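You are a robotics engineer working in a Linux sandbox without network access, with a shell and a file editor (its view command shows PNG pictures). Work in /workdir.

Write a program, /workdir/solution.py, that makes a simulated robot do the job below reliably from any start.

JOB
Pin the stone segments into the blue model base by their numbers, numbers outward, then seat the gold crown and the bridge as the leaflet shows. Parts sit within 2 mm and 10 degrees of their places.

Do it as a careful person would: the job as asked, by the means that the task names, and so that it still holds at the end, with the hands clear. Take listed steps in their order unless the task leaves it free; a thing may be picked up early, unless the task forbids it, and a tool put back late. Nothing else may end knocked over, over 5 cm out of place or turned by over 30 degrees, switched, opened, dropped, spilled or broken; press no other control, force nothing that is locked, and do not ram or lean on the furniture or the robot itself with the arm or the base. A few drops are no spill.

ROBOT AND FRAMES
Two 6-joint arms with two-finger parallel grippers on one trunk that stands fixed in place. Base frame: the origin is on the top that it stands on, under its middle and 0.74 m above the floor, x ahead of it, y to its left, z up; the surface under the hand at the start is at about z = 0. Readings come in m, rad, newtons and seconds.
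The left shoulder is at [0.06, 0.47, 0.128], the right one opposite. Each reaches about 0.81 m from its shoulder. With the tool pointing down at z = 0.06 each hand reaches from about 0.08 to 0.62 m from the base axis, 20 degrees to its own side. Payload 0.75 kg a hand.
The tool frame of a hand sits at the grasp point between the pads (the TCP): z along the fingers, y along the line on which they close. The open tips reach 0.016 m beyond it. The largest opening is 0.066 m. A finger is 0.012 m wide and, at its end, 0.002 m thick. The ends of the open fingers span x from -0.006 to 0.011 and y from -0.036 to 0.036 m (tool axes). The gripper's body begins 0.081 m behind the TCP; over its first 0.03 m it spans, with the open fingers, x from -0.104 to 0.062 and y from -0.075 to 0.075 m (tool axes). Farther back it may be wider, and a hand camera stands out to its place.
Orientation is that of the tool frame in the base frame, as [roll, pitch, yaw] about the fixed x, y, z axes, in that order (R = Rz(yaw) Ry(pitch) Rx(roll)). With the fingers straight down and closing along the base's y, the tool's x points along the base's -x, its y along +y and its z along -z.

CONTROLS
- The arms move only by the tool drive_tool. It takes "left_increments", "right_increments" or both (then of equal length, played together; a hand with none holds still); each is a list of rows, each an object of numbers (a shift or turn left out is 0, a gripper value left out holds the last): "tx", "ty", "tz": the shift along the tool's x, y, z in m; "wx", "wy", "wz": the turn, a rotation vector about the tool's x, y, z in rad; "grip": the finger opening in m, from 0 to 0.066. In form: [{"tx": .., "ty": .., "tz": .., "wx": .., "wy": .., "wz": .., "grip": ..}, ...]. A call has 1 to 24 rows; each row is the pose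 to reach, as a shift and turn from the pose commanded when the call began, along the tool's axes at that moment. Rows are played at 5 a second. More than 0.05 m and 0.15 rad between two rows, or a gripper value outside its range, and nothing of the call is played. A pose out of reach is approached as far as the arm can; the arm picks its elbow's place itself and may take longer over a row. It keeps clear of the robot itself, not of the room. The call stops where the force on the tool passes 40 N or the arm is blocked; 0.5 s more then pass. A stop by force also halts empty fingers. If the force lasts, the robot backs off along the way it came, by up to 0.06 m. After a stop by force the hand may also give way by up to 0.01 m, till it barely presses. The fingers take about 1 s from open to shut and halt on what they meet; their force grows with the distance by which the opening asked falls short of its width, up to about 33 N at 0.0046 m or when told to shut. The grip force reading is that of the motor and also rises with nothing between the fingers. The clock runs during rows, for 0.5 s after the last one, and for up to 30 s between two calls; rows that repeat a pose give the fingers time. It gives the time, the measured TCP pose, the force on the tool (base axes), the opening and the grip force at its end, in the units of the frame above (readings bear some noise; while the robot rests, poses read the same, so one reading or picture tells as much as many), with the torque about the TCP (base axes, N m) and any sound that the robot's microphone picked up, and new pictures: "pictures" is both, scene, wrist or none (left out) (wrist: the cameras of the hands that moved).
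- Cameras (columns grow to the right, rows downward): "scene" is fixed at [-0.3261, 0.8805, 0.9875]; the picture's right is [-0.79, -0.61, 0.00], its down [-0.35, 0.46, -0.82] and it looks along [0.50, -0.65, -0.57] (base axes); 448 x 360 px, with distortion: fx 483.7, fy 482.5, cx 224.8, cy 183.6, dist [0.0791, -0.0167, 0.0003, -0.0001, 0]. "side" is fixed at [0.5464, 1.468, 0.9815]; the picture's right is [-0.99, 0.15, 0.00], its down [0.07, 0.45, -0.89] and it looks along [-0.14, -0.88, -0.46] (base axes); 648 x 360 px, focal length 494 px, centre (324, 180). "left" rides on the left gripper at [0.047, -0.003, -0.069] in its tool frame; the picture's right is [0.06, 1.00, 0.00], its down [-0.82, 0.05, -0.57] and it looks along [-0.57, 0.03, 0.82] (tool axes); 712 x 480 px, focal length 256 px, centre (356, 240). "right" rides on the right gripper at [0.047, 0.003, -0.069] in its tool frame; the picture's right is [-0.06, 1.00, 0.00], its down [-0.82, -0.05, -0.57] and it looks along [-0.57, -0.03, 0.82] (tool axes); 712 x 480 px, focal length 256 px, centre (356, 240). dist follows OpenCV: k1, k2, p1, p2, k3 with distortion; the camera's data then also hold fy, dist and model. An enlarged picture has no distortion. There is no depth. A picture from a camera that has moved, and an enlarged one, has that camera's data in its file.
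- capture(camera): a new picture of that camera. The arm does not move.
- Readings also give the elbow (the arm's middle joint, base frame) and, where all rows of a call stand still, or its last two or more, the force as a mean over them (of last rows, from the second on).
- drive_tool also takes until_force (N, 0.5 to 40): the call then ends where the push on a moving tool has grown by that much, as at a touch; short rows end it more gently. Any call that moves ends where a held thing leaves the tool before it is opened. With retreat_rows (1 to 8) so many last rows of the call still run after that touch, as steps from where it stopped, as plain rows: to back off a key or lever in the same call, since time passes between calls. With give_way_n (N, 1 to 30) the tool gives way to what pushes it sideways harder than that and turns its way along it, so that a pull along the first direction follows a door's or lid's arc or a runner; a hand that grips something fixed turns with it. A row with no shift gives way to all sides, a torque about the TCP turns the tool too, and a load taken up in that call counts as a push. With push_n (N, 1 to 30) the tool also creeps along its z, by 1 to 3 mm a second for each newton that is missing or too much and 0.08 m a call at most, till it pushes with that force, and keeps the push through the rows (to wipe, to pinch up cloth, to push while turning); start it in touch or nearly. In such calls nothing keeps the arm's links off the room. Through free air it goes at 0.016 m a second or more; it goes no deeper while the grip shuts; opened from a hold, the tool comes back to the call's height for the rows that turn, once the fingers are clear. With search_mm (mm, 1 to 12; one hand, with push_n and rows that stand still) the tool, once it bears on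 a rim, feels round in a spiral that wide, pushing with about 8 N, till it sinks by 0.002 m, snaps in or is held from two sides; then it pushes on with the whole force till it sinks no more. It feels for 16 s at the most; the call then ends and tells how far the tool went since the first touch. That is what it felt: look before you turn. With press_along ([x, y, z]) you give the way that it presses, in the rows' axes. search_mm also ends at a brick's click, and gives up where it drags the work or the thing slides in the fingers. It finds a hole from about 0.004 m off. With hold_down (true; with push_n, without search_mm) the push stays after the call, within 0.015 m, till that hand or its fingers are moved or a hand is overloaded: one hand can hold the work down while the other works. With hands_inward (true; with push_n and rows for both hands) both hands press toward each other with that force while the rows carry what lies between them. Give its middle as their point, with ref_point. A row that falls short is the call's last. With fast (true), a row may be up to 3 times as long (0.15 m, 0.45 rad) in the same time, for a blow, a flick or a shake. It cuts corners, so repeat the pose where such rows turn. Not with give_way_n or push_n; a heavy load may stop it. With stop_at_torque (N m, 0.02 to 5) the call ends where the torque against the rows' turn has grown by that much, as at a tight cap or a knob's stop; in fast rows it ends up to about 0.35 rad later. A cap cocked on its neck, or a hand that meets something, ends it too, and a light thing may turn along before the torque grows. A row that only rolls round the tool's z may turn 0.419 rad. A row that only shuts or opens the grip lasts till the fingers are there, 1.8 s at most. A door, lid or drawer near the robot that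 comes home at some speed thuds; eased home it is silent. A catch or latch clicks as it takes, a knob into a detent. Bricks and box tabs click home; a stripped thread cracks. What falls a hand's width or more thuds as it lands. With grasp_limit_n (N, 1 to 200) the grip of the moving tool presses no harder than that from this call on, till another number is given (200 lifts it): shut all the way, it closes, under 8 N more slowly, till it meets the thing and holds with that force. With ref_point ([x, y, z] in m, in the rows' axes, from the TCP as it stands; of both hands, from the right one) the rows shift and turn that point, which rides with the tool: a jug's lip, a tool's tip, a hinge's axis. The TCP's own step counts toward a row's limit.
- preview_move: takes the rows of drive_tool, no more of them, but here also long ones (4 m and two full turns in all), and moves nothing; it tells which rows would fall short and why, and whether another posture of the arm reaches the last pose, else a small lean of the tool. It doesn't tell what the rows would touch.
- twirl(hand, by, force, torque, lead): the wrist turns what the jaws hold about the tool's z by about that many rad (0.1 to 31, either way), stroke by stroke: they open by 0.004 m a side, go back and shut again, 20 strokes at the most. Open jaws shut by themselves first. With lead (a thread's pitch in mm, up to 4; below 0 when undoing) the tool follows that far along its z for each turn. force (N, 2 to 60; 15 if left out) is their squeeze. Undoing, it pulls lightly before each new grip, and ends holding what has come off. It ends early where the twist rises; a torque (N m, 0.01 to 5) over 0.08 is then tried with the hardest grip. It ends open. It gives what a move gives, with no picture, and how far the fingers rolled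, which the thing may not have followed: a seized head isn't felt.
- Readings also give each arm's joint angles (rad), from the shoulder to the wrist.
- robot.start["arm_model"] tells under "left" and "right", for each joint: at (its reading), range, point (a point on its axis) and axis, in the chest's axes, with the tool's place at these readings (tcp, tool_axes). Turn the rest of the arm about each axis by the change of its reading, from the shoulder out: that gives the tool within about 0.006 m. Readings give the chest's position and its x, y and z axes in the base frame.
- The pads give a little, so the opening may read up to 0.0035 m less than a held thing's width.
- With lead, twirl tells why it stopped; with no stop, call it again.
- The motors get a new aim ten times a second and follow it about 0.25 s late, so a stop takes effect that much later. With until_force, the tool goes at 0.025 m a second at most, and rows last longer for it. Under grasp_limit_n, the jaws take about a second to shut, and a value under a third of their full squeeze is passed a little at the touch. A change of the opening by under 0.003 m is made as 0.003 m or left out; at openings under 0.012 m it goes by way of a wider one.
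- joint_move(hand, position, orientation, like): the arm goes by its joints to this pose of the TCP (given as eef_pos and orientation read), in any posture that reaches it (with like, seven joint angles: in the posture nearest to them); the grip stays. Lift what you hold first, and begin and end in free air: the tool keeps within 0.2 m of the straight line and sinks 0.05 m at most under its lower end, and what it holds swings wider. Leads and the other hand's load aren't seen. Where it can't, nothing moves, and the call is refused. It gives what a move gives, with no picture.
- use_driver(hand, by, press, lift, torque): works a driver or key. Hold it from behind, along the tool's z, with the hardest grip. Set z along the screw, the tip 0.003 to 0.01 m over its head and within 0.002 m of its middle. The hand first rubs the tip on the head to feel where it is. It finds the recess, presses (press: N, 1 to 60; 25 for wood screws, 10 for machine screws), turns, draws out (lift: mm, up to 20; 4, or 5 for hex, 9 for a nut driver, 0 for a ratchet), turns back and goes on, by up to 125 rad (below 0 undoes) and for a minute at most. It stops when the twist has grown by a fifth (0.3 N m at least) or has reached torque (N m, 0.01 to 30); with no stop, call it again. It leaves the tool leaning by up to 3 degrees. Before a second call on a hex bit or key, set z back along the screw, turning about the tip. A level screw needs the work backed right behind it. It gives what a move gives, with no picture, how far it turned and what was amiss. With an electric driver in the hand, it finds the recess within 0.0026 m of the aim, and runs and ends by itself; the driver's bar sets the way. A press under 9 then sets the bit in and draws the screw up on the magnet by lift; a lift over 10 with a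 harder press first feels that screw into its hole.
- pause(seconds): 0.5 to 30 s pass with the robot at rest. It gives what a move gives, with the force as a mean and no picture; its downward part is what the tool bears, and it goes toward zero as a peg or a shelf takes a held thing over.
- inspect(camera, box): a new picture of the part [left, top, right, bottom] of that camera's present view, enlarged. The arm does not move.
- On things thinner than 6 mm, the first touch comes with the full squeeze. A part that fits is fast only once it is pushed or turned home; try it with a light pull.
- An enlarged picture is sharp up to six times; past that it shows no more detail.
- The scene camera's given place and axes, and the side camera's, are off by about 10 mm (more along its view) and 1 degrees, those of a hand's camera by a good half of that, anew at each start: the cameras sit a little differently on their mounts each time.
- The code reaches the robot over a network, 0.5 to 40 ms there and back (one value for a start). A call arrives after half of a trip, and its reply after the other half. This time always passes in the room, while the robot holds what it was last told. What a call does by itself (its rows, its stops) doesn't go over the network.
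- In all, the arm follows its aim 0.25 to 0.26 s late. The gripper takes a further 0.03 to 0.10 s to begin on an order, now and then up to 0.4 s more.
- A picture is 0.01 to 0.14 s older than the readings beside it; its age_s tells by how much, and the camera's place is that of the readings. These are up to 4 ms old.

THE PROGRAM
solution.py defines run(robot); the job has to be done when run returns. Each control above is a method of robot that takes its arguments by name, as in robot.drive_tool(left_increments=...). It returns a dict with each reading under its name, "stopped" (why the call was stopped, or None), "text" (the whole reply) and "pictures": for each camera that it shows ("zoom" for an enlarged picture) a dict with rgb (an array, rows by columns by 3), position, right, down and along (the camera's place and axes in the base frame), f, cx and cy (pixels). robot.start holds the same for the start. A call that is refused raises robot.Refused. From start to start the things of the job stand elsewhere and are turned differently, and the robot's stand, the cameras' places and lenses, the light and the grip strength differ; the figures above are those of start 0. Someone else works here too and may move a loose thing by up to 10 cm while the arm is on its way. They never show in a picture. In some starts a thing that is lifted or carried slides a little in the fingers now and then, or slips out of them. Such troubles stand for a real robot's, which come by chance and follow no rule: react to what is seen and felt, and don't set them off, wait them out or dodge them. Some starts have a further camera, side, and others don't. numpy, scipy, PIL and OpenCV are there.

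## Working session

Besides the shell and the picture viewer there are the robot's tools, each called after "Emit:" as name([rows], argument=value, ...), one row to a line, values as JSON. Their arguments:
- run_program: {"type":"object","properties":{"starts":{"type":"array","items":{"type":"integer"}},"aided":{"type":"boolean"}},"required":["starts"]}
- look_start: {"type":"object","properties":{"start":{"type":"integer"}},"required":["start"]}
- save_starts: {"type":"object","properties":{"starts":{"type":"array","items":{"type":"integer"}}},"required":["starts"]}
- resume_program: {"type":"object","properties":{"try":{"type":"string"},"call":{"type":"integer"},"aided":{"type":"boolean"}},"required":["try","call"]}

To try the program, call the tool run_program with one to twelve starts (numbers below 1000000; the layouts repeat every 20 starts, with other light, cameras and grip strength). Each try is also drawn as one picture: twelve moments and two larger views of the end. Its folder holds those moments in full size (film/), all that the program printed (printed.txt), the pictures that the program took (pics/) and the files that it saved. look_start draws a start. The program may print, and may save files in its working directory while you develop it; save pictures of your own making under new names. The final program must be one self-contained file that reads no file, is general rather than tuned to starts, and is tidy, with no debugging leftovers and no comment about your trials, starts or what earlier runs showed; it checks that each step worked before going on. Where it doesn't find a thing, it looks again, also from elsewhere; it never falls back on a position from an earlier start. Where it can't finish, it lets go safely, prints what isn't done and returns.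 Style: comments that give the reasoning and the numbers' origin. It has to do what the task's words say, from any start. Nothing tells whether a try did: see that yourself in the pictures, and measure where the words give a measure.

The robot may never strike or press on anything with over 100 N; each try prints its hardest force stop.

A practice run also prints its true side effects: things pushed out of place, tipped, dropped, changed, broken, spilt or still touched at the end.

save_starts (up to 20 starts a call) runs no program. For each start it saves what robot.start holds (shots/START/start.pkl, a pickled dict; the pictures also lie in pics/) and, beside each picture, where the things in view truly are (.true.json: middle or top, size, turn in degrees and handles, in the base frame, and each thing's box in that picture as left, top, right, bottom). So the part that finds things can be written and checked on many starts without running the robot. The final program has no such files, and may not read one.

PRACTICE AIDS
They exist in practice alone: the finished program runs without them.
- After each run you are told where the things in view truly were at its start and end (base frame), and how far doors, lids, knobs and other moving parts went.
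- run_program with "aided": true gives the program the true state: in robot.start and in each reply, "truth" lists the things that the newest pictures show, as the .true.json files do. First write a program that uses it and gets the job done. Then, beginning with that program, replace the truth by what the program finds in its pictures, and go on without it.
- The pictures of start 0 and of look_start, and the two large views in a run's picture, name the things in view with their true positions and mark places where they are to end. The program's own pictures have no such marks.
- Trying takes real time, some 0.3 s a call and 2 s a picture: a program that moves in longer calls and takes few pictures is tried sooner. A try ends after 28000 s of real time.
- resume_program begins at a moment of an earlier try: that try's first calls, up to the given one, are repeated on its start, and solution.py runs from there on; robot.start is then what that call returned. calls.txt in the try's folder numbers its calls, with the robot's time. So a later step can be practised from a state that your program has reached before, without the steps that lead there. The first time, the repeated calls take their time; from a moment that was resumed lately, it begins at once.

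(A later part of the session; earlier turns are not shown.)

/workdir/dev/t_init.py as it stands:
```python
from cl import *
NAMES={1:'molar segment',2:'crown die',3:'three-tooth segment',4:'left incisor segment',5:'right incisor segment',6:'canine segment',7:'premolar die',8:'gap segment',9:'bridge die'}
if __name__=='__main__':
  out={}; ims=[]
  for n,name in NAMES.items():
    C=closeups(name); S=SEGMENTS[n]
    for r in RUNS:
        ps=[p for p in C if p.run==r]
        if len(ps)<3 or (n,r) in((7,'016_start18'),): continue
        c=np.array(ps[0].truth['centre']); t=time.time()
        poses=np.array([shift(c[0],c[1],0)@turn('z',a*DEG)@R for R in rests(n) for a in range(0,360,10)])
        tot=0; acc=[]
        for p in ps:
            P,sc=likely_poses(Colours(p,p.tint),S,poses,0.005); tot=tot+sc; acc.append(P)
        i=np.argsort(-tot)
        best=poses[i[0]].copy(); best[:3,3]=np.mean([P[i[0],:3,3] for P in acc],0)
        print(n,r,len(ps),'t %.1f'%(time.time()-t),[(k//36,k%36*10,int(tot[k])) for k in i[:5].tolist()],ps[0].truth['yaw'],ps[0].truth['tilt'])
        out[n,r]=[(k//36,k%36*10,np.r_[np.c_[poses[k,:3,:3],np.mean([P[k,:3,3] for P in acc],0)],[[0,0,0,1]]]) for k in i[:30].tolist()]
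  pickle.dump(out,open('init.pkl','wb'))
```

```bash
cd /workdir/dev; cat src/j_survey.py src/k_recognition.py
```

```text
# ---------------------------------------------------------------------------
# Surveying the table in wide pictures
# ---------------------------------------------------------------------------

DIRECTIONS = np.array([np.cos(np.arange(24) * np.pi / 12), np.sin(np.arange(24) * np.pi / 12)])


def match_outlines(shape, poses, sightings):
    """Shifts each pose so that the shape's convex outline suits the pixels seen in some pictures.

    Returns the shifted poses and their root mean square misfits in metres.
    """
    poses = np.array(poses)
    heights = poses[:, 2, 3].copy()
    for _ in range(2):
        # The height is known to about 2 mm, where an outline's rim is good to 0.5 mm.
        rows, misses = [[0, 0, 0.25]], [0.25 * (heights - poses[:, 2, 3])[:, None]]
        middle = carry(poses, shape.middle).mean(0)
        for picture, pixels in sightings:
            scale = picture.scale_at(middle)
            reach = (picture.pixels(carry(poses, shape.corners)) @ DIRECTIONS).max(1)
            misses.append(((pixels @ DIRECTIONS).max(0) + 0.4 - reach) / scale)
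            rows += list(((picture.pixels(middle + MM * np.eye(3)) - picture.pixels(middle)) @ DIRECTIONS).T / (scale * MM))
        rows, misses = np.array(rows), np.hstack(misses)
        steps = misses @ np.linalg.pinv(rows).T
        poses[:, :3, 3] += steps
    return poses, np.sqrt(((misses - steps @ rows.T) ** 2).mean(1))


def rim_of(pixels):
    return cv2.convexHull(pixels.astype(np.float32))[:, 0]


def ground_area(picture, pixels, height):
    return cv2.contourArea(rim_of(picture.at_height(rim_of(pixels), height)[:, :2].clip(-1.5, 1.5)))


def covered(picture, things, grow=2):
    """The pixels that things take up."""
    mask = np.zeros(picture.size[::-1], bool)
    for thing in things:
        for loft in thing.shape.lofts:
            corners = carry(thing.pose, np.vstack([loft.outer_corners, loft.samples[:, :3]]))
            ahead = (corners - picture.eye) @ picture.pose[:3, 2] > 0.03
            if ahead.sum() > 2:
                mask |= outline_mask(picture, corners[ahead], grow)
    return mask


def find_base(colours, leaflets):
    """The Fit of the base in a picture, else only the middle of what may be the base, else None."""
    picture, guess = colours.picture, None
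    for pixels in regions(opened(colours.blue & ~covered(picture, leaflets)), 60)[:4]:
        middle = picture.at_height(pixels.mean(0), BASE_TOP)
        # The block's top has 56 square cm; the other model's blue frame lies beyond the mast.
        if not 15e-4 < ground_area(picture, pixels, BASE_TOP) < 110e-4 or middle[1] > 0.12:
            continue
        guess = middle if guess is None else guess
        poses, misfits = match_outlines(BLUE_BLOCK, shift(*middle) @ turn("z", np.arange(90) * 4 * DEG), [(picture, rim_of(pixels))])
        lowest = np.flatnonzero((misfits <= np.roll(misfits, 1)) & (misfits < np.roll(misfits, -1)))
        for index in lowest[np.argsort(misfits[lowest])][:3]:
            fit = fit_base(picture, poses[index], [], spread((2 * MM, 2 * MM, 6 * MM), 2.5 * DEG))
            if fit:
                return fit
    return guess


def hand_in(picture):
    return Thing(hand_shape(round(picture.opening, 3)), picture.hand)


def fit_base(picture, guess, blockers, doubt):
    """What one picture alone tells of the base's pose; None if it is not near the guess."""
    blockers = [hand_in(picture), *blockers]
    fit = fit_edges(picture, BASE_FACE, Fit(guess, doubt), blockers)
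    fit = fit_edges(picture, BASE_FACE, Fit(fit.pose, spread(10 * MM, 5 * DEG)), blockers, fit.pose, 2)
    return fit if fit.match > 0.8 and fit.count > 120 else None


def find_wall(views):
    """How far the table reaches to the right (its least y), less a margin."""
    sides = []
    for colours in views:
        ground = colours.picture.at_height(np.argwhere(opened(colours.table, 5))[:, ::-1], 0)
        sides += list(ground[(ground[:, 0] > 0.15) & (ground[:, 0] < 0.45), 1])
    sides = np.sort(sides)
    # The table goes on without a break; what lies beyond a gap is not table.
    thin = np.flatnonzero(sides[40:] - sides[:-40] > 6 * MM)
    thin = thin[sides[thin] < SHOULDER[1]]
    return sides[thin[-1] + 40 if len(thin) else 0] + 3 * MM


LEAFLET_WIDTH, LEAFLET_HEIGHT, LEAFLET_LEAN = 0.42, 0.27, 0.5     # an A3 sheet, 63 degrees steep


def leaflet_foot(colours, pixels):
    """The length and the pose (x away from the robot) of the edge on which a sheet stands."""
    rim = rim_of(colours.picture.at_height(pixels, 0)[:, :2].clip(-1.5, 1.5))
    rim = cv2.approxPolyDP(rim, 3 * MM, True)[:, 0]
    best = 0, None
    for start, end in zip(rim, np.roll(rim, -1, axis=0)):
        length = np.linalg.norm(end - start)
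        pose = shift(*(start + end) / 2, 0) @ turn("z", np.arctan2(end[0] - start[0], start[1] - end[1]))
        if pose[0, 0] > 0.7 and length > best[0] and pose[0, 3] < 0.7:
            before = colours.picture.pixels(carry(pose, np.linspace((-0.012, -length / 2, 0), (-0.012, length / 2, 0), 30)))
            if sample(colours.table.astype(np.float32), before[None]).mean() > 0.3:
                best = length, pose
    return best


def find_leaflets(views, margin):
    """The wedges that the large pale sheets take up."""
    sheets = []
    for colours in views:
        paper = cv2.morphologyEx(colours.pale.astype(np.uint8), cv2.MORPH_CLOSE, np.ones((5, 5), np.uint8))
        sheets += [(colours.picture, pixels, *leaflet_foot(colours, pixels)) for pixels in regions(opened(paper), 400)
                   if ground_area(colours.picture, pixels, 0) > 0.016]
    sheets.sort(key=lambda sheet: -sheet[2])
    leaflets = []
    while sheets and sheets[0][2] > 0.06:
        pose, span, others = sheets[0][3], np.zeros(2), []
        for sheet in sheets:
            eye, rays = carry(inverse(pose), sheet[0].eye), sheet[0].rays(sheet[1]) @ pose[:3, :3]
            slope = np.array([1, 0, -LEAFLET_LEAN])
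            along = eye[1] - rays[:, 1] * (eye @ slope) / np.maximum(rays @ slope, 1e-3)
            wider = np.array([min(span[0], np.percentile(along, 0.5)), max(span[1], np.percentile(along, 99.5))])
            if np.ptp(wider) < LEAFLET_WIDTH + 0.05 or sheet is sheets[0]:
                span = wider
            else:
                others.append(sheet)
        # What has not been seen of it may be on either side.
        span += np.array([-1, 1]) * max(LEAFLET_WIDTH - np.ptp(span), 0)
        profile = np.array([(0, 0), (LEAFLET_LEAN * LEAFLET_HEIGHT, LEAFLET_HEIGHT), (0.2, 0)])
        wedge = Loft([[(x / MM, y / MM, z / MM) for x, z in profile] for y in span], "white", spacing=30)
        leaflets.append(Thing(Shape([wedge]), pose, margin))
        sheets = others
    return leaflets


class Plan:
    """A map of the table from above, in cells of a millimetre."""
    CORNER, SIZE = np.array([-0.08, -0.70]), (640, 900)

    def __init__(self, views, hiding):
        self.views = views
        self.cells = np.stack(np.meshgrid(*map(np.arange, self.SIZE)), -1) * MM + self.CORNER
        self.clear = [colours.free & ~covered(colours.picture, hiding) for colours in views]

    def share(self, kind, height):
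        """For each cell at a height, the share of the views that show a kind of colour; NaN if none see it."""
        points = np.dstack([self.cells, np.full(self.cells.shape[:2], height)])
        votes = voters = 0
        for colours, clear in zip(self.views, self.clear):
            pixels = colours.picture.pixels(points)
            near = np.linalg.norm(points - colours.picture.eye, axis=-1) < 0.5
            seen = sample(clear.astype(np.float32), pixels) * colours.picture.holds(pixels) * near
            votes, voters = votes + seen * sample(getattr(colours, kind).astype(np.float32), pixels), voters + seen
        return votes / np.where(voters > 0.5, voters, np.nan)

    def bars(self, kind, height):
        """The pose (x lengthwise), length and width of each patch of a colour at a height."""
        mask = cv2.morphologyEx((self.share(kind, height) > 0.6).astype(np.uint8), cv2.MORPH_CLOSE, np.ones((5, 5), np.uint8))
        for cells in regions(opened(mask, 7), 1200):
            middle, sides, angle = cv2.minAreaRect(cells.astype(np.float32))
            angle += 90 * (sides[0] < sides[1])
            yield (shift(*(np.array(middle) * MM + self.CORNER), height) @ turn("z", angle * DEG),
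                   max(sides) * MM, min(sides) * MM)

    def racks(self):
        return [Thing(rack, pose) for pose, length, width in self.bars("pale", RACK_TOP) for rack in RACKS
                if abs(length - rack.length) < 14 * MM and abs(width - 40 * MM) < 10 * MM]

    def stands(self):
        return [Thing(STAND, pose) for pose, length, width in self.bars("dark", STAND_TOP)
                if abs(length - 100 * MM) < 14 * MM and abs(width - 40 * MM) < 12 * MM]

    def spots(self):
        """Where there are things of the stone's or the gold's colour, and of about a part's size."""
        found = []
        for colours, clear in zip(self.views, self.clear):
            picture = colours.picture
            for pixels in regions(cv2.dilate((colours.warm & clear).astype(np.uint8), np.ones((3, 3), np.uint8)), 30):
                middle = picture.at_height(pixels.mean(0), 12 * MM)
                area = len(pixels) / picture.scale_at(middle) ** 2
                slant = np.linalg.norm((middle - picture.eye)[:2]) / picture.eye[2]
                red, blue = (np.median(tint[pixels[:, 1], pixels[:, 0]]) for tint in (colours.red, colours.blueness))
                if 0.6e-4 < area < 16e-4 and slant < 1.3 and red < 0.6 and blue < -0.15:
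                    found.append((slant, middle))
        spots = []
        # The steepest view places a thing best; in a slanting one it shifts with its height.
        for slant, middle in sorted(found, key=lambda spot: spot[0]):
            if all(np.linalg.norm(middle - other) > (14 + 14 * slant) * MM for other in spots):
                spots.append(middle)
        return spots


# ---------------------------------------------------------------------------
# Telling which part lies how
# ---------------------------------------------------------------------------

def resting(shape, down):
    """The pose in which a shape rests on the level z = 0, with a way in its own axes downward."""
    pose = np.eye(4)
    pose[:3, :3] = Rotation.align_vectors([(0, 0, -1)], [down])[0].as_matrix()
    middle = carry(pose, shape.middle)
    return shift(-middle[0], -middle[1], -carry(pose, shape.corners)[:, 2].min()) @ pose


def rests(name):
    """The ways in which a part rests: upright, on an end (a cut face), on a side or upside down."""
    if name in SEGMENTS:
        left, right = (cut[2] * DEG for cut in CUTS[name])
        downs = [(0, 0, -1), (-np.cos(left), -np.sin(left), 0), (np.cos(right), np.sin(right), 0), (0, 1, 0), (0, -1, 0)]
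    elif name == "crown":
        downs = [(0, 0, -1), (1, 0, 0), (0, 1, 0), (0, 0, 1)]
    else:
        downs = [(0, 0, -1), (0, 1, 0), (0, -1, 0), (0, 0, 1)]
    return np.array([resting(PARTS[name], down) for down in downs])


def error_of(name, pose, goal):
    """How far (m, rad) a part's pose is from another; the crown looks the same after half a turn."""
    middle = shift(*PARTS[name].middle)
    halves = (0, np.pi) if name == "crown" else (0,)
    return min((gap_between(pose @ middle, goal @ middle @ turn("z", half)) for half in halves), key=lambda gap: gap[1])


PAINTS = ("stone", "brass", "red", "gold", "white")


class View:
    """A picture in which parts are sought, and the things that may hide them."""

    def __init__(self, colours, others):
        self.picture = colours.picture
        self.blockers = [hand_in(self.picture)] + [thing for thing in others if in_sight(self.picture, thing)]
        red, blue = colours.red, colours.blueness
        warm = np.clip((red - blue - 0.25) / 0.2, 0, 1)
        crimson = np.clip((red + blue - 0.25) / 0.25, 0, 1) * warm
        yellow = np.clip((-blue - 1.45 * red) / 0.3, 0, 1) * warm
        # Metal may mirror the lamps, and then it is white.
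        glare = 0.55 * ((colours.bright > 1.1 * colours.level) & ~colours.table)
        chances = {"stone": warm * (1 - crimson) * (1 - 0.6 * yellow), "red": 1.5 * crimson + 0.2 * warm,
                   "brass": np.maximum(warm * (1 - crimson) * (0.6 + 0.6 * yellow), glare),
                   "gold": np.maximum(1.3 * yellow, glare),
                   "white": (np.hypot(red - 0.18, blue + 0.12) < 0.13) & (colours.bright > 0.6 * colours.level)}
        known = covered(self.picture, [thing for thing in self.blockers if thing.shape in PARTS.values()])
        # From -1 to about 1: how much a pixel speaks against or for each paint.
        self.odds = np.dstack([(2 * chances[paint] - 1) * (colours.free & ~known) for paint in PAINTS]).astype(np.float32)

    def likely_poses(self, shape, poses, reach):
        """Slides each pose by up to `reach` over its level, to where the colours suit it best.

        Returns the poses and their scores, in square millimetres that suit.
        """
        picture, grain = self.picture, 0.8 * MM
        middles = carry(poses, shape.middle)
        shrink = 1 / (grain * picture.scale_at(middles.mean(0)))
        half, slack = int(shape.radius / grain) + 2, int(reach / grain) + 1
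        used = sorted({PAINTS.index(loft.paint) for loft in shape.lofts})
        odds = cv2.resize(self.odds[..., used], None, fx=shrink, fy=shrink, interpolation=cv2.INTER_AREA)
        masks = np.eye(len(PAINTS) + 1, dtype=np.float32)[:, 1:][:, used]
        centres = picture.pixels(middles)
        corners = [(picture.pixels(carry(poses, loft.outer_corners)) - centres[:, None]) * shrink + half for loft in shape.lofts]
        orders = paint_order(shape, poses, picture.eye)
        poses, scores = poses.copy(), np.zeros(len(poses))
        for i, centre in enumerate(centres):
            labels = painted(shape, [each[i] for each in corners], orders[i], (2 * half + 1,) * 2)
            window = cv2.warpAffine(odds, np.c_[np.eye(2), half + slack + 0.5 - (centre + 0.5) * shrink], (2 * (half + slack) + 1,) * 2)
            _, scores[i], _, place = cv2.minMaxLoc(cv2.matchTemplate(window, masks[labels], cv2.TM_CCORR))
            poses[i, :3, 3] += picture.at_height(centre + (np.array(place) - slack) / shrink, middles[i, 2]) - middles[i]
        return poses, scores * (grain / MM) ** 2

    def colour_score(self, shape, pose):
        """The square millimetres of the picture that suit a shape's paints, less those that don't."""
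        picture = self.picture
        corners = [picture.pixels(carry(pose, loft.outer_corners)) for loft in shape.lofts]
        labels = painted(shape, corners, paint_order(shape, pose, picture.eye), picture.size)[::2, ::2]
        inside = labels > 0
        return 4 * self.odds[::2, ::2][inside, labels[inside] - 1].sum() / (MM * picture.scale_at(pose[:3, 3])) ** 2

    def digit_match(self, number, pose):
        """How like its number (up to 1) a segment's outer face looks; None if that does not show."""
        x, z = np.meshgrid(np.arange(3.125, -3.2, -0.25), np.arange(9.725, 1.4, -0.25))
        face = carry(pose, np.column_stack([x.ravel(), np.full(x.size, PROFILE[0][0] + 0.2), z.ravel()]) * MM)
        picture, pixels = self.picture, self.picture.pixels(face)
        if unit(picture.eye - face.mean(0)) @ pose[:3, 1] < 0.25 or not picture.holds(pixels).all():
            return None
        if hidden(picture, face[::7], self.blockers).mean() > 0.15:
            return None
        patch = sample(picture.rgb[..., 0], pixels.reshape(*x.shape, 2))
        if patch.std() < 0.12 * patch.mean():
            return 0.0
        return cv2.matchTemplate(-patch, cv2.resize(DIGITS[number], None, fx=2, fy=2), cv2.TM_CCOEFF_NORMED).max()


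def in_sight(picture, thing):
    """Whether any of a thing may lie within a picture's frame."""
    way = thing.middle - picture.eye
    distance = np.linalg.norm(way)
    axis, corner = unit(picture.rays([picture.size / 2, (0, 0)]))
    return np.arccos(way @ axis / distance) < 1.2 * np.arccos(axis @ corner) + np.arcsin(min(thing.shape.radius / distance, 1))


def paint_order(shape, poses, eye):
    """A shape's lofts from the farthest to the nearest."""
    return np.argsort(-np.linalg.norm(carry(poses, [loft.corners.mean(0) for loft in shape.lofts]) - eye, axis=-1))


def painted(shape, corners, order, size):
    """An image of the paints' numbers (from 1), given the pixels of each loft's corners."""
    labels = np.zeros(size[::-1], np.uint8)
    for index in order:
        outline = cv2.convexHull((corners[index] * 8).astype(np.int32))
        cv2.fillConvexPoly(labels, outline, 1 + PAINTS.index(shape.lofts[index].paint), shift=3)
    return labels


@dataclass(eq=False)
class Guess:
    """A part in a pose, and how well that explains the views so far."""
    name: object
    fit: Fit
    score: float = 0.0
    matches: list = field(default_factory=list)
    read: bool = False      # its number has been seen where it should be

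    def weigh(self, views):
        """Fits it to the views that it has not met yet."""
        for view in views[len(self.matches):]:
            # Pictures from different postures agree to about 0.4 mm.
            prior = Fit(self.fit.pose, self.fit.cov + spread(0.4 * MM, 0.4 * DEG))
            self.fit = fit_edges(view.picture, PARTS[self.name], prior, view.blockers)
            self.matches.append(self.fit.match)
            # The right shape finds over 0.9 of its edges and a wrong one about 0.7; the right
            # digit matches by 0.9 and a wrong one by 0.6. The weights make these as telling as the colours.
            self.score += view.colour_score(PARTS[self.name], self.fit.pose) + 200 * (self.fit.match - 1)
            digit = view.digit_match(self.name, self.fit.pose) if self.name in SEGMENTS else None
            if digit is not None:
                self.score += 250 * (max(digit, 0.4) - 0.7)
                self.read |= digit > 0.78
        return self

    def differs(self, other):
        return self.name != other.name or error_of(self.name, self.fit.pose, other.fit.pose)[1] > 25 * DEG


def first_guesses(view, names, spot, level, slots, leaning):
    """The likeliest ways in which the named parts may rest or lean on a level near a spot, or stand in slots."""
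    yaws = turn("z", np.arange(30) * 12 * DEG)
    leans = [turn(axis, angle) for axis in "xy" for angle in (-0.4, 0.4)] if leaning else [np.eye(4)]
    found = []
    for name in names:
        for rest, lean in product(rests(name), leans):
            rest = resting(PARTS[name], -(lean @ rest)[2, :3])
            poses, scores = view.likely_poses(PARTS[name], shift(*spot[:2], level) @ yaws @ rest, 14 * MM)
            peaks = np.flatnonzero((scores >= np.roll(scores, 1)) & (scores > np.roll(scores, -1)))
            found += [(scores[i], name, poses[i]) for i in peaks]
        if slots and name in SEGMENTS:
            poses, scores = view.likely_poses(PARTS[name], np.array(slots), 3 * MM)
            found += [(score, name, pose) for score, pose in zip(scores, poses)]
    found.sort(key=lambda guess: -guess[0])
    return [Guess(name, Fit(pose, spread(1.2 * MM, 5 * DEG))) for score, name, pose in found[:32] if score > 0.7 * found[0][0]]


def look_alikes(guess, names):
    """The guesses with the same body in the same place, but another number or the other side out."""
    halves = (0, np.pi) if guess.name in (1, 2, 7, 8, 9, "bridge") else (0,)
    family = next((family for family in ((1, 2, 7, 8, 9), (4, 5, 6)) if guess.name in family), (guess.name,))
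    return [Guess(name, Fit(guess.fit.pose @ turn("z", half), spread(0.8 * MM, 3 * DEG)))
            for name in family if name in names for half in halves]


def best_guesses(guesses, views, names):
    """The guesses that differ from each other and are still worth keeping, the best first."""
    guesses = [guess.weigh(views) for guess in guesses]
    guesses += [guess.weigh(views) for guess in look_alikes(max(guesses, key=lambda guess: guess.score), names)]
    kept = []
    for guess in sorted(guesses, key=lambda guess: -guess.score):
        if not kept or (guess.score > kept[0].score - 120 and all(guess.differs(other) for other in kept)):
            kept.append(guess)
    return kept[:12]
```

```bash
cd /workdir/dev; cat src/l_planning.py src/m_job.py; cat build.py xcommon.py x7.py dbg.py cl.py
```

```text
# ---------------------------------------------------------------------------
# Choosing grips, and places at which to change them
# ---------------------------------------------------------------------------

HOVER = 30 * MM         # lifts a pin, or the fingertips, clear of the tallest teeth
SPARE_OPENING = 9 * MM  # of the fingers round a part; in the crowded arch, half of it


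@dataclass
class Grips:
    """Poses of the hand in a part's axes, the part's width in each, and how poorly each holds."""
    poses: np.ndarray
    widths: np.ndarray
    costs: np.ndarray

    def __add__(self, other):
        return Grips(*(np.concatenate([getattr(self, key), getattr(other, key)]) for key in ("poses", "widths", "costs")))


def faces_to_pinch(name):
    """Pairs of faces (mm): the turn from y to across them, their middle, half sizes and distance, and a cost."""
    if name in SEGMENTS:
        left, right = CUTS[name]
        inner = right[0] + PROFILE[0][0] * np.sin(right[2] * DEG)
        # The cut faces slant, and they can't be held once there is a neighbour.
        return [(0, (0, 0, 5.5), (inner, 5.5), 16.2, 0), (90, (0, 0, 7), (7, 7), right[0] - left[0] + 1, 1)]
    middle, length = PARTS[name].middle / MM, np.ptp(PARTS[name].corners[:, 0]) / MM
    return [(0, (0, 0, 3.2), (4, 2.5), 10.6, 0), (90, (*middle[:2], 3.2), (4, 2.5), length, 0.5)]


@lru_cache(maxsize=None)
def grips_for(name):
    """Grips from all round each pair of faces, with the fingertips well on them."""
    pitches = np.array([0, 12, 25, 35, 42, 48, 55, 65, 78, 90, 115, 132, 138, 155]) * DEG
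    pitches = np.r_[pitches, -pitches[1:], np.pi] if name in COVERS else np.r_[pitches[:11], -pitches[1:11]]
    pad = FINGER_TIP + np.array([(x, 0, z) for x in np.linspace(-4.5, 4.5, 7) for z in (0, -1, -2.5)]) * MM
    poses, widths, costs = [], [], []
    for angle, middle, halves, width, cost in faces_to_pinch(name):
        faces = shift(*np.multiply(middle, MM)) @ turn("z", angle * DEG)
        for flip, pitch, x, z in product((0, np.pi), pitches, (-2, -1, 0, 1, 2), (-0.25, 0.25)):
            hand = shift(x * MM, 0, z * halves[1] * MM) @ turn("z", flip) @ turn("y", pitch) @ FINGERS_DOWN @ shift(*-FINGER_TIP)
            share = np.clip((halves - abs(carry(hand, pad)[:, ::2]) / MM) / 1.5 + 0.5, 0, 1).prod(1).mean()
            if share > 0.4:
                poses.append(faces @ hand)
                widths.append(width * MM)
                costs.append(cost + 1.5 * (1 - share) + 0.08 * abs(x))
    return Grips(np.array(poses), np.array(widths), np.array(costs))


def raised(hand, height):
    """The hand drawn up and away between its fingers' planes."""
    across = hand[..., :3, 1]
    moved = np.array(hand)
    moved[..., :3, 3] += height * unit(np.array([0, 0, 1]) - across * across[..., 2:])
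    return moved


@dataclass(eq=False)
class Place:
    """A pose for a part, on the table or in the axes of the Thing that holds it there."""
    local: np.ndarray
    holder: Thing = None
    depth: float = 0.0      # how far the pin or the stump goes in

    @property
    def pose(self):
        return self.local if self.holder is None else self.holder.pose @ self.local

    @property
    def slack(self):
        """How far above its place a part may be let go: a pin with 8 mm in its slot slides home."""
        return max(self.depth - 8 * MM, 0)


class Route:
    """The cheapest way of a part to its seat, through up to two stops at which the grip is changed.

    The costs of each grip at each place begin as hopeful ones, from the arm's posture alone.
    Only those on the best route are checked for room, until that route stays the best.
    """
    STOP_COST = 3.0

    def __init__(self, mover, grips, start, seats, stops, ignore):
        """Without a start (a Place), the part is in the hand by the last of the grips."""
        self.mover, self.grips, self.start, self.ignore = mover, grips, start, ignore
        self.places = seats + stops + ([start] if start else [])
        self.seats, self.stops = np.arange(len(seats)), len(seats) + np.arange(len(stops))
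        poses = np.array([shift(0, 0, place.slack) @ place.pose for place in self.places])
        self.hands = poses[:, None] @ grips.poses
        self.costs = np.full(self.hands.shape[:2], np.inf)
        # Leant by over 60 degrees, the hand's body would meet the table.
        upright = self.hands[..., 2, 2] < -0.5
        self.costs[upright] = self.posture_costs(self.hands[upright])
        self.checked = np.zeros(self.costs.shape, bool)

    def posture_costs(self, hands):
        joints = joints_for(hands)
        corners = hand_points(0.022)[ConvexHull(hand_points(0.022)).vertices]
        height = (hands[:, 2, :3] @ corners.T + hands[:, 2, 3:] + allowance(corners)).min(1) - TABLE_MARGIN
        usable = self.mover.possible(joints) & self.mover.possible(joints_for(raised(hands, HOVER))) & (height > -0.3 * MM)
        spare = np.minimum(joints - JOINT_LOW, JOINT_HIGH - joints).min(1)
        return np.where(usable, 0.6 * np.arccos(-hands[:, 2, 2].clip(-1, 1)) ** 3 + 4 * np.maximum(0.2 - spare, 0), np.inf)

    def check(self, place, grip):
        """Adds the cost of tight room to a grip at a place."""
        hand, width = self.hands[place, grip], self.grips.widths[grip]
        joints = joints_for(np.array([raised(hand, height) for height in (0, 5 * MM, 13 * MM, HOVER)]))
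        spare = SPARE_OPENING / 2 if place in self.seats else SPARE_OPENING
        room = min(self.mover.room(joints, opening, self.ignore, loaded=False) for opening in (width, width + spare))
        self.checked[place, grip] = True
        self.costs[place, grip] += 0.8 * max(1 - room / MM, 0) ** 1.5 if room > -2 * MM else np.inf
        if room < -7 * MM:      # then moving the fingertips a little won't help
            self.costs[place, abs(self.grips.poses[:, :3, :3] - self.grips.poses[grip, :3, :3]).max((1, 2)) < 1e-6] = np.inf

    def cheapest(self):
        """The cost of the best route by the costs so far, and its steps: (place, grip) to take and to put."""
        taking = self.costs + self.grips.costs
        seat = self.seats[self.costs[self.seats].argmin(0)]
        onward, stages = self.costs[self.seats].min(0), []
        for _ in range(2 if len(self.stops) else 0):
            totals = taking[self.stops] + onward
            via = self.costs[self.stops] + totals.min(1)[:, None] + self.STOP_COST
            stages.append((via.min(0) < onward, via.argmin(0), totals.argmin(1)))
            onward = np.minimum(onward, via.min(0))
        if self.start:
            grip = np.argmin(taking[-1] + onward)
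            cost, steps = taking[-1, grip] + onward[grip], [(len(self.places) - 1, grip)]
        else:
            grip, cost, steps = len(onward) - 1, onward[-1], []
        for stopping, stop_for, grip_from in reversed(stages):
            if stopping[grip]:
                stop = stop_for[grip]
                steps += [(self.stops[stop], grip), (self.stops[stop], grip_from[stop])]
                grip = grip_from[stop]
        return cost, steps + [(seat[grip], grip)]

    def first_step(self):
        """The cost of the best route, the number of its first grip and the Place to put the part."""
        for _ in range(2500):
            cost, steps = self.cheapest()
            if not np.isfinite(cost):
                break
            unchecked = [step for step in steps if not self.checked[step]]
            if not unchecked:
                place, grip = steps[1 if self.start else 0]
                return cost, grip, self.places[place]
            for step in unchecked:
                self.check(*step)
        return np.inf, None, None


# ---------------------------------------------------------------------------
# The job
# ---------------------------------------------------------------------------

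class Job:
    def __init__(self, robot):
        park_left_arm(robot)
        self.arm = Arm(robot)
        self.mover = Mover(self.arm)
        self.tint = None
        self.base = None
        self.overviews = []

    def colours(self, picture):
        return Colours(picture, self.tint)

    def overview(self):
        picture = self.arm.look()
        self.overviews.append(picture)
        return picture

    def locate_base(self):
        """Looks over the table from above until something like the base shows; returns its middle."""
        for x, y, z, yaw, pitch in ((0.27, -0.27, 0.27, 0, 0.15), (0.27, -0.15, 0.27, 0, 0.0), (0.22, -0.22, 0.22, 0.3, 0.5),
                                    (0.28, -0.36, 0.26, 0, 0.2), (0.26, -0.05, 0.26, 0, 0.3)):
            self.mover.travel(shift(x, y, z) @ turn("z", yaw) @ turn("y", pitch) @ FINGERS_DOWN)
            picture = self.overview()
            if self.tint is None:
                self.tint = table_tint(picture)
            # Before the calibration, places may be 25 mm off.
            self.mover.leaflets = find_leaflets([self.colours(view) for view in self.overviews], 25 * MM)
            found = find_base(self.colours(picture), self.mover.leaflets)
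            if found is not None and self.mover.leaflets:
                return found.pose[:3, 3] if isinstance(found, Fit) else found
        raise Trouble("the base was not found")

    def calibrate(self):
        """Looks at the fingers, and at the base from all round, until the views agree."""
        arm, mover = self.arm, self.mover
        middle = self.locate_base()
        finger_views, base_views, base = [], [], None
        for opening in (0.022, 0.046, 0.03, 0.056, 0.016, 0.04):
            arm.set_grip(opening)
            fit = find_fingers(arm)
            if fit:
                finger_views.append(fit)
                arm.camera = inverse(fit.pose)
            elif opening != 0.022:
                mover.look_from(middle + (0, 0, 0.05), sight_line(1000 * opening, 0.3), 0.2)
            if len(finger_views) == 2:
                break
        else:
            raise Trouble("the fingers could not be made out")
        arm.set_grip(WIDE_OPEN)
        # Each view bends the joints differently: yaw of the hand, its lean, and the camera's distance.
        for count, (yaw, pitch, roll, distance) in enumerate(3 * [
                (0, 0.2, 0, 0.2), (1.2, -0.3, 0.2, 0.17), (2.4, 0.3, 0, 0.17), (0, 0.75, 0.3, 0.24), (0, -0.35, 0, 0.17),
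                (-1.2, -0.3, -0.2, 0.17), (-2.4, 0.3, 0, 0.17), (-1.3, 0.5, 0.4, 0.2)]):
            pose = turn("z", bearing(middle) + yaw) @ turn("y", pitch) @ turn("x", roll) @ FINGERS_DOWN
            pose[:3, 3] = middle - pose[:3, :3] @ (arm.camera[:3, 3] + distance * np.array([-0.25, 0, 0.97]))
            if mover.room(joints_for(pose), arm.grip) < 12 * MM or mover.lowest(pose) < 0.07:
                continue
            mover.travel(pose)
            picture = arm.look(middle + np.array(circle(0.06 if len(base_views) > 2 else 0.075, 0)))
            fit = find_base(self.colours(picture), mover.leaflets)
            if not isinstance(fit, Fit):
                middle = self.locate_base() if fit is None else fit
                continue
            if len(base_views) > 2 and np.linalg.norm((fit.pose - base)[:2, 3]) > 12 * MM:
                base_views = []     # it has been moved
            base_views.append((picture.reading, seen_from(picture.pose, fit)))
            base, misfits = calibrate(arm, finger_views, base_views, fit.pose)
            middle = base[:3, 3]
            if count >= 6 and (misfits < 6).sum() >= 5:
                self.base = Thing(BASE, base)
                self.misfits = misfits
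                return
        raise Trouble("the views of the base do not agree")

    def survey(self, twist=0.0):
        """Wide pictures that cover the table between them, as a Plan."""
        arm, mover = self.arm, self.mover
        for x, y in ((0.3, -0.45), (0.36, -0.2), (0.33, 0.0), (0.14, -0.06), (0.06, -0.22)):
            pose = turn("z", twist) @ turn("y", 0.15) @ FINGERS_DOWN
            for x_less, pitch in product((0, 0.03, 0.06), (0, 0.25, -0.25, 0.5)):
                leant = turn("y", pitch) @ pose
                leant[:3, 3] = (x - x_less, y, 0) - leant[:3, :3] @ (arm.camera[:3, 3] + 0.29 * np.array([-0.12, 0, 0.99]))
                if mover.room(joints_for(leant), arm.grip) > 10 * MM:
                    try:
                        mover.travel(leant)
                    except Trouble as trouble:
                        print(trouble)
                        continue
                    self.overview()
                    break
        for picture in self.overviews:
            picture.pose, picture.hand = arm.camera_pose(picture.reading), link_poses(picture.reading + arm.offsets)[3]
        views = [self.colours(picture) for picture in self.overviews]
        mover.leaflets = find_leaflets(views, 6 * MM)
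        mover.wall = min(find_wall(views), SHOULDER[1] - FOOT_RADIUS)
        self.overviews = []
        return Plan(views, mover.leaflets + OWN_PARTS + [self.base])
import sys,glob,os
d=os.path.dirname(os.path.abspath(__file__))
src=''.join(open(f).read() for f in sorted(glob.glob(d+'/src/*.py')))
open(d+'/lib.py','w').write(src)
if len(sys.argv)>1:
    extra=''.join('\n\n'+open(f).read() for f in sys.argv[1:] if f!='final')
    open(d+'/../solution.py','w').write(src+extra)
import pickle
def pack(p,**kw): return dict(rgb=p.raw,f=p.f,cx=p.centre[0]+.5,cy=p.centre[1]+.5,reading=p.reading,opening=p.opening,**kw)
def logged(J):
    A=J.arm; J.log=[]; J.kind={}; _look=A.look
    def look(points=None):
        p=_look(points); J.log.append(pack(p,**J.kind)); return p
    A.look=look
def dump(J,robot,**kw):
    A=J.arm; pickle.dump(dict(log=J.log,given=A.given_camera,camera=A.camera,offsets=A.offsets,tint=J.tint,base=J.base and J.base.pose,truth=robot.start['truth'],**kw),open('log.pkl','wb'))
def truthful(J):
    """Collects the aided truth from every reply."""
    A=J.arm; J.truth={}; R=A.robot
    def take(r):
        for t in r.get('truth') or []:
            J.truth[t['name'] if t['name'] not in('die rack','leaflet') else (t['name'],round(t['centre'][1]/0.15))]=t
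        return r
    take(R.start)
    class Tap:
        start=R.start
        def __getattr__(s,n): return lambda **k: take(getattr(R,n)(**k))
    A.robot=Tap()
def true_frame(J):
    A=J.arm; b=J.truth['blue model base']['centre']; d=bearing(b)-bearing(J.base.pose[:3,3])
    A.offsets=A.offsets+[d,0,0,0,0,0]; J.base.pose=shift(*SHOULDER)@turn('z',d)@shift(*-SHOULDER)@J.base.pose; return d
def truth_box(t):
    s=np.array(t['size'])*1000; lo,hi=np.array(t['foot_top_z'])*1000
    if t['tilt']>20: s[:2]=max(s)
    return Thing(Shape([box((-s[0]/2,s[0]/2),(-s[1]/2,s[1]/2),(0,hi))]),shift(*t['centre'][:2],0)@turn('z',t['yaw']*DEG))
def is_part(n): return isinstance(n,str) and ('segment' in n or n.endswith(' die'))
def run(robot):
    np.set_printoptions(precision=2, suppress=True, linewidth=200)
    J=Job(robot); logged(J); truthful(J); A=J.arm; M=J.mover
    try:
        J.kind=dict(kind='cal'); J.calibrate(); d=true_frame(J)
        J.kind=dict(kind='survey'); P=J.survey()
        T={k:t for k,t in J.truth.items() if t['centre'][1]<0.16 and t['name']!='leaflet'}
        things={k:truth_box(t) for k,t in T.items()}; M.things=list(things.values())
        for k,t in T.items():
            c=np.array(t['centre'])
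            if is_part(k) or k in('gold crown','porcelain bridge'):
                r=0.021 if is_part(k) else 0.017; y=t['yaw']*DEG
                views=[(0,0.0)]+[(y+a,0.95) for a in (0.3,1.57,2.9,-1.57)]
            elif t['name'] in('die rack','crown stand'):
                r=0.05; views=[(0,0),(0.5,0.8),(2.5,0.8)]
            else: continue
            for az,sl in views:
                try: M.look_from(c,sight_line(az,sl),0.11 if r<0.03 else 0.17,things[k])
                except Trouble as e: print("x",end=""); continue
                J.kind=dict(kind='close',name=t['name'],truth=t)
                A.look(c+r*np.vstack([np.eye(3),-np.eye(3)]) if r<0.03 else carry(things[k].pose,things[k].shape.corners)*1.0)
    finally: dump(J,robot,alltruth=J.truth)
from lib import *
import pickle, json, glob, time
from mont import mont
np.set_printoptions(precision=3, suppress=True, linewidth=200)
def given_pose(c):
    M=np.stack([c['right'],c['down'],c['along']],1); u,s,vt=np.linalg.svd(M); T=np.eye(4); T[:3,:3]=u@vt; T[:3,3]=c['position']; return T
def tool_of(r):
    T=shift(*r['right_eef_pos']); T[:3,:3]=Rotation.from_euler('xyz',r['right_orientation']).as_matrix(); return T
def show(pic,gamma=0.75):
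    im=pic.rgb/max(np.percentile(pic.rgb,99.5),30); return np.ascontiguousarray((255*np.clip(im,0,1)**gamma).astype(np.uint8)[...,::-1])
def draw(im,pic,shape,pose,blockers=(),col=(255,0,0)):
    s=EdgeSearch(pic,shape,pose,blockers)
    for u in s.pixels: cv2.circle(im,(int(round(u[0]*4)),int(round(u[1]*4))),4,col,-1,cv2.LINE_AA,2)
    return im
def fmt(T): return '(%7.1f %7.1f %6.1f | %6.1f %6.1f %6.1f)'%(*(T[:3,3]*1000),*Rotation.from_matrix(T[:3,:3]).as_euler('xyz',degrees=True))
def load_run(pat):
    D=pickle.load(open(sorted(glob.glob(f'/workdir/runs/{pat}/log.pkl'))[-1],'rb')); return D
def pic_of(l,D,offsets=None,camera=None):
    offsets=D.get('offsets',np.zeros(6)) if offsets is None else offsets; camera=D.get('camera',D['given']) if camera is None else camera
    p=Picture(l,link_poses(l['reading']+offsets)[3]@camera); p.reading=l['reading']; p.opening=l['opening']; p.hand=link_poses(l['reading']+offsets)[3]; return p
from dbg import *
RUNS=['015_start2','015_start14','016_start18']
def closeups(name,runs=RUNS):
    out=[]
    for r in runs:
        D=load_run(r)
        for l in D['log']:
            if l.get('name')==name:
                p=pic_of(l,D); p.run=r; p.truth=l['truth']; p.tint=D['tint']; out.append(p)
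    return out
def upright(p,im):
    """turn picture so that world up is up"""
    u=p.pose[:3,:3].T@np.array([0,0,1.]); 
    return np.ascontiguousarray(im[::-1,::-1]) if u[1]>0 else im
if __name__=='__main__':
    import sys
    ims=[]
    for n in sys.argv[3:]:
        for p in closeups(n): ims.append(upright(p,show(p))[:,116:596])
    cv2.imwrite('/tmp/m.png',mont(ims,int(sys.argv[1]),float(sys.argv[2])))
    print(len(ims))
```

View /workdir/start0/pics/000_scene.png

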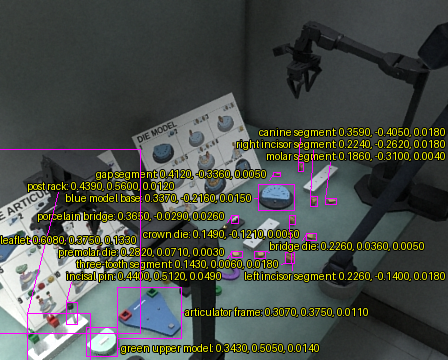

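```bash
cd /workdir; ls runs; ls runs/016_start18 | head; python3 - <<'E'
import json
for s in (0,3):
    T=json.load(open(f'shots/{s}/pics/000_scene.true.json'))
    T=T if isinstance(T,list) else T.get('things',T)
    for t in T: print({k:v for k,v in t.items() if k not in('box',)})
    print()
E
cat dev/t_survey.py dev/t_recog.py dev/mont.py
```

```text
002_start1
003_start1
004_start1
005_start1
006_start2
007_start2
008_start10
008_start16
008_start9
009_start2
010_start2
010_start7
011_start7
012_start7
013_start10
013_start12
013_start5
014_start10
014_start12
014_start13
014_start18
014_start19
014_start3
015_start14
015_start18
015_start2
016_start14
016_start18
calls.txt
film
film.png
log.pkl
pics
printed.txt
solution.py
{'name': 'blue model base', 'centre': [0.337, -0.216, 0.015], 'size': [0.116, 0.116, 0.03], 'yaw': 28.0, 'tilt': 0, 'foot_top_z': [0.0, 0.03]}
{'name': 'molar segment', 'centre': [0.186, -0.31, 0.004], 'size': [0.009, 0.016, 0.034], 'yaw': 135.0, 'tilt': 90, 'foot_top_z': [-0.001, 0.009]}
{'name': 'crown die', 'centre': [0.149, -0.121, 0.005], 'size': [0.011, 0.016, 0.031], 'yaw': -75.0, 'tilt': 90, 'foot_top_z': [-0.001, 0.011]}
{'name': 'three-tooth segment', 'centre': [0.143, 0.006, 0.018], 'size': [0.025, 0.017, 0.036], 'yaw': -173.0, 'tilt': 1, 'foot_top_z': [0.0, 0.036]}
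{'name': 'left incisor segment', 'centre': [0.226, -0.14, 0.018], 'size': [0.019, 0.017, 0.036], 'yaw': 178.0, 'tilt': 0, 'foot_top_z': [0.0, 0.036]}
{'name': 'right incisor segment', 'centre': [0.224, -0.262, 0.018], 'size': [0.02, 0.017, 0.036], 'yaw': -103.0, 'tilt': 0, 'foot_top_z': [0.0, 0.036]}
{'name': 'canine segment', 'centre': [0.359, -0.405, 0.018], 'size': [0.017, 0.016, 0.036], 'yaw': -76.0, 'tilt': 0, 'foot_top_z': [0.0, 0.036]}
{'name': 'premolar die', 'centre': [0.282, 0.071, 0.003], 'size': [0.008, 0.016, 0.031], 'yaw': -34.0, 'tilt': 90, 'foot_top_z': [-0.001, 0.008]}
{'name': 'gap segment', 'centre': [0.412, -0.336, 0.005], 'size': [0.01, 0.016, 0.026], 'yaw': 123.0, 'tilt': 90, 'foot_top_z': [-0.001, 0.01]}
{'name': 'bridge die', 'centre': [0.226, 0.036, 0.005], 'size': [0.01, 0.016, 0.031], 'yaw': 141.0, 'tilt': 90, 'foot_top_z': [0.0, 0.01]}
{'name': 'porcelain bridge', 'centre': [0.365, -0.029, 0.026], 'size': [0.028, 0.011, 0.008], 'yaw': -91.0, 'tilt': 0, 'foot_top_z': [0.022, 0.03]}
{'name': 'incisal pin', 'centre': [0.44, 0.512, 0.049], 'size': [0.014, 0.014, 0.086], 'yaw': -90.0, 'tilt': 2, 'foot_top_z': [0.006, 0.092]}
{'name': 'green upper model', 'centre': [0.343, 0.505, 0.014], 'size': [0.062, 0.054, 0.028], 'yaw': -90.0, 'tilt': 0, 'foot_top_z': [0.0, 0.028]}
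{'name': 'post rack', 'centre': [0.439, 0.56, 0.012], 'size': [0.14, 0.044, 0.024], 'yaw': -90.0, 'tilt': 0, 'foot_top_z': [0.0, 0.024]}
{'name': 'leaflet', 'centre': [0.608, 0.375, 0.133], 'size': [0.42, 0.193, 0.265], 'yaw': -90.0, 'tilt': 0, 'foot_top_z': [0.0, 0.265]}
{'name': 'articulator frame', 'centre': [0.307, 0.375, 0.011], 'size': [0.122, 0.145, 0.021], 'yaw': -90.0, 'tilt': 0, 'foot_top_z': [0.0, 0.021]}

{'name': 'blue model base', 'centre': [0.352, -0.197, 0.015], 'size': [0.116, 0.116, 0.03], 'yaw': 164.0, 'tilt': 0, 'foot_top_z': [0.0, 0.03]}
{'name': 'molar segment', 'centre': [0.231, -0.299, 0.024], 'size': [0.009, 0.016, 0.034], 'yaw': -86.0, 'tilt': 0, 'foot_top_z': [0.007, 0.041]}
{'name': 'crown die', 'centre': [0.205, -0.179, 0.005], 'size': [0.011, 0.016, 0.031], 'yaw': -35.0, 'tilt': 90, 'foot_top_z': [-0.001, 0.011]}
{'name': 'three-tooth segment', 'centre': [0.252, -0.088, 0.018], 'size': [0.025, 0.017, 0.036], 'yaw': 140.0, 'tilt': 1, 'foot_top_z': [0.0, 0.036]}
{'name': 'left incisor segment', 'centre': [0.066, -0.119, 0.007], 'size': [0.019, 0.017, 0.036], 'yaw': -52.0, 'tilt': 90, 'foot_top_z': [-0.005, 0.019]}
{'name': 'right incisor segment', 'centre': [0.424, -0.306, 0.018], 'size': [0.02, 0.017, 0.036], 'yaw': 119.0, 'tilt': 0, 'foot_top_z': [0.0, 0.036]}
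{'name': 'canine segment', 'centre': [0.172, -0.304, 0.018], 'size': [0.017, 0.016, 0.036], 'yaw': -22.0, 'tilt': 0, 'foot_top_z': [0.0, 0.036]}
{'name': 'premolar die', 'centre': [0.446, -0.012, 0.003], 'size': [0.008, 0.016, 0.031], 'yaw': -3.0, 'tilt': 90, 'foot_top_z': [-0.001, 0.008]}
{'name': 'gap segment', 'centre': [0.397, -0.421, 0.005], 'size': [0.01, 0.016, 0.026], 'yaw': 138.0, 'tilt': 90, 'foot_top_z': [-0.001, 0.01]}
{'name': 'bridge die', 'centre': [0.164, -0.189, 0.005], 'size': [0.01, 0.016, 0.031], 'yaw': -53.0, 'tilt': 90, 'foot_top_z': [0.0, 0.01]}
{'name': 'porcelain bridge', 'centre': [0.359, -0.033, 0.026], 'size': [0.028, 0.011, 0.008], 'yaw': -86.0, 'tilt': 0, 'foot_top_z': [0.022, 0.03]}
{'name': 'incisal pin', 'centre': [0.44, 0.512, 0.049], 'size': [0.014, 0.014, 0.086], 'yaw': -90.0, 'tilt': 2, 'foot_top_z': [0.006, 0.092]}
{'name': 'green upper model', 'centre': [0.343, 0.505, 0.014], 'size': [0.062, 0.054, 0.028], 'yaw': -90.0, 'tilt': 0, 'foot_top_z': [0.0, 0.028]}
{'name': 'post rack', 'centre': [0.439, 0.56, 0.012], 'size': [0.14, 0.044, 0.024], 'yaw': -90.0, 'tilt': 0, 'foot_top_z': [0.0, 0.024]}
{'name': 'articulator frame', 'centre': [0.307, 0.375, 0.011], 'size': [0.122, 0.145, 0.021], 'yaw': -90.0, 'tilt': 0, 'foot_top_z': [0.0, 0.021]}
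{'name': 'leaflet', 'centre': [0.608, 0.375, 0.133], 'size': [0.42, 0.193, 0.265], 'yaw': -90.0, 'tilt': 0, 'foot_top_z': [0.0, 0.265]}

from dbg import *
import sys,os
def truth_of(s):
    T={}
    for f in glob.glob(f'/workdir/shots/{s%20}/pics/*.true.json'):
        for t in json.load(open(f))['things']: T[(t['name'],round(t['centre'][1],1) if t['name'] in('leaflet','die rack') else 0)]=t
    return list(T.values())
def is_part(n): return 'segment' in n or n.endswith(' die')
if __name__=='__main__':
  ims=[]
  for f in sorted(glob.glob(f'/workdir/runs/{sys.argv[1]}/log.pkl')):
    D=pickle.load(open(f,'rb')); s=int(f.split('start')[1].split('/')[0]); T=truth_of(s)
    C=[Colours(pic_of(l,D),D['tint']) for l in D['log'] if l['f']<260]
    t=time.time(); L=find_leaflets(C,.006); P=Plan(C,L+OWN_PARTS+[Thing(BASE,D['base'])]); R=P.racks(); S=P.stands(); sp=P.spots(); t=time.time()-t
    miss=[(x['name'],int(1000*min(np.linalg.norm(p[:2]-x['centre'][:2]) for p in sp))) for x in T if is_part(x['name'])]
    print(s,'t %.1f wall %.3f racks %d stands %d spots %d'%(t,find_wall(C),len(R),len(S),len(sp)),[m[1] for m in miss],'base err',(D['base'][:2,3]-T[0]['centre'][:2])*1000 if D['base'] is not None else None)
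    im=np.nan_to_num(np.dstack([P.share('pale',.018),P.share('table',0)*.5,P.share('warm',.008)]),nan=.25); im=np.ascontiguousarray((im*255).astype(np.uint8))
    px=lambda p:tuple(((np.asarray(p)[:2]-P.CORNER)*1000).astype(int).tolist())
    for th in L+R+S+OWN_PARTS[:1]:
        cv2.polylines(im,[cv2.convexHull(np.array([px(c) for c in carry(th.pose,th.shape.corners)]))],True,(0,255,255),2)
    for p in sp: cv2.circle(im,px(p),16,(255,255,255),2)
    for x in T:
        if is_part(x['name']): cv2.circle(im,px(x['centre']),3,(0,255,255),-1)
    cv2.line(im,px((0,find_wall(C))),px((.5,find_wall(C))),(0,255,255),2)
    ims.append(np.ascontiguousarray(im.transpose(1,0,2)[::-1,::-1]))
  cv2.imwrite('/tmp/m.png',mont(ims,3,0.55))
from cl import *
from t_init import NAMES
import sys
P=pickle.load(open('partposes.pkl','rb')); rng=np.random.default_rng(0)
order=eval(sys.argv[1])
for n,name in NAMES.items():
    for r in RUNS:
        ps=closeups(name,[r])
        if len(ps)<5 or (n,r)==(7,'016_start18'): continue
        c=np.array(ps[0].truth['centre'])+np.r_[rng.normal(0,.003,2),0]; V=[]; out=''; t=time.time()
        for k in order:
            V.append(View(Colours(ps[k],ps[k].tint),[]))
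            if len(V)==1: G=first_guesses(V[0],list(PARTS),c,0,[]); out+=' n%d t%.1f'%(len(G),time.time()-t)
            G=best_guesses(G,V,list(PARTS)); b=G[0]
            ok=b.name==n and ((n,r) not in P or error_of(n,b.fit.pose,P[n,r])[1]<0.15)
            out+=' | %s%s m%.2f +%d(%s)%s'%(b.name,'' if ok else 'BAD',b.matches[-1],b.score-G[1].score if len(G)>1 else 999,G[1].name if len(G)>1 else '','R'*int(b.read))
        print(n,r[-2:],out,'t%.1f'%(time.time()-t))
import sys, cv2, numpy as np
def mont(ims, cols, scale=1.0, labels=None):
    ims = [cv2.resize(i, None, fx=scale, fy=scale, interpolation=cv2.INTER_AREA if scale<1 else cv2.INTER_CUBIC) if scale!=1 else i.copy() for i in ims]
    h = max(i.shape[0] for i in ims); w = max(i.shape[1] for i in ims)
    rows = (len(ims)+cols-1)//cols
    out = np.zeros((rows*h, cols*w, 3), np.uint8)
    for k,i in enumerate(ims):
        if i.ndim==2: i = np.dstack([i]*3)
        if labels: 
            i = np.ascontiguousarray(i); cv2.putText(i, str(labels[k]), (3,14), 0, 0.45, (0,255,255), 1)
        out[k//cols*h:k//cols*h+i.shape[0], k%cols*w:k%cols*w+i.shape[1]] = i
    return out
if __name__=='__main__':
    out, cols, scale, rot = sys.argv[1], int(sys.argv[2]), float(sys.argv[3]), int(sys.argv[4])
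    fs = sys.argv[5:]
    ims = [cv2.imread(f) for f in fs]
    if rot: ims = [i[::-1,::-1].copy() for i in ims]
    cv2.imwrite(out, mont(ims, cols, scale, [f.split('/')[-1][:-4] for f in fs]))
```

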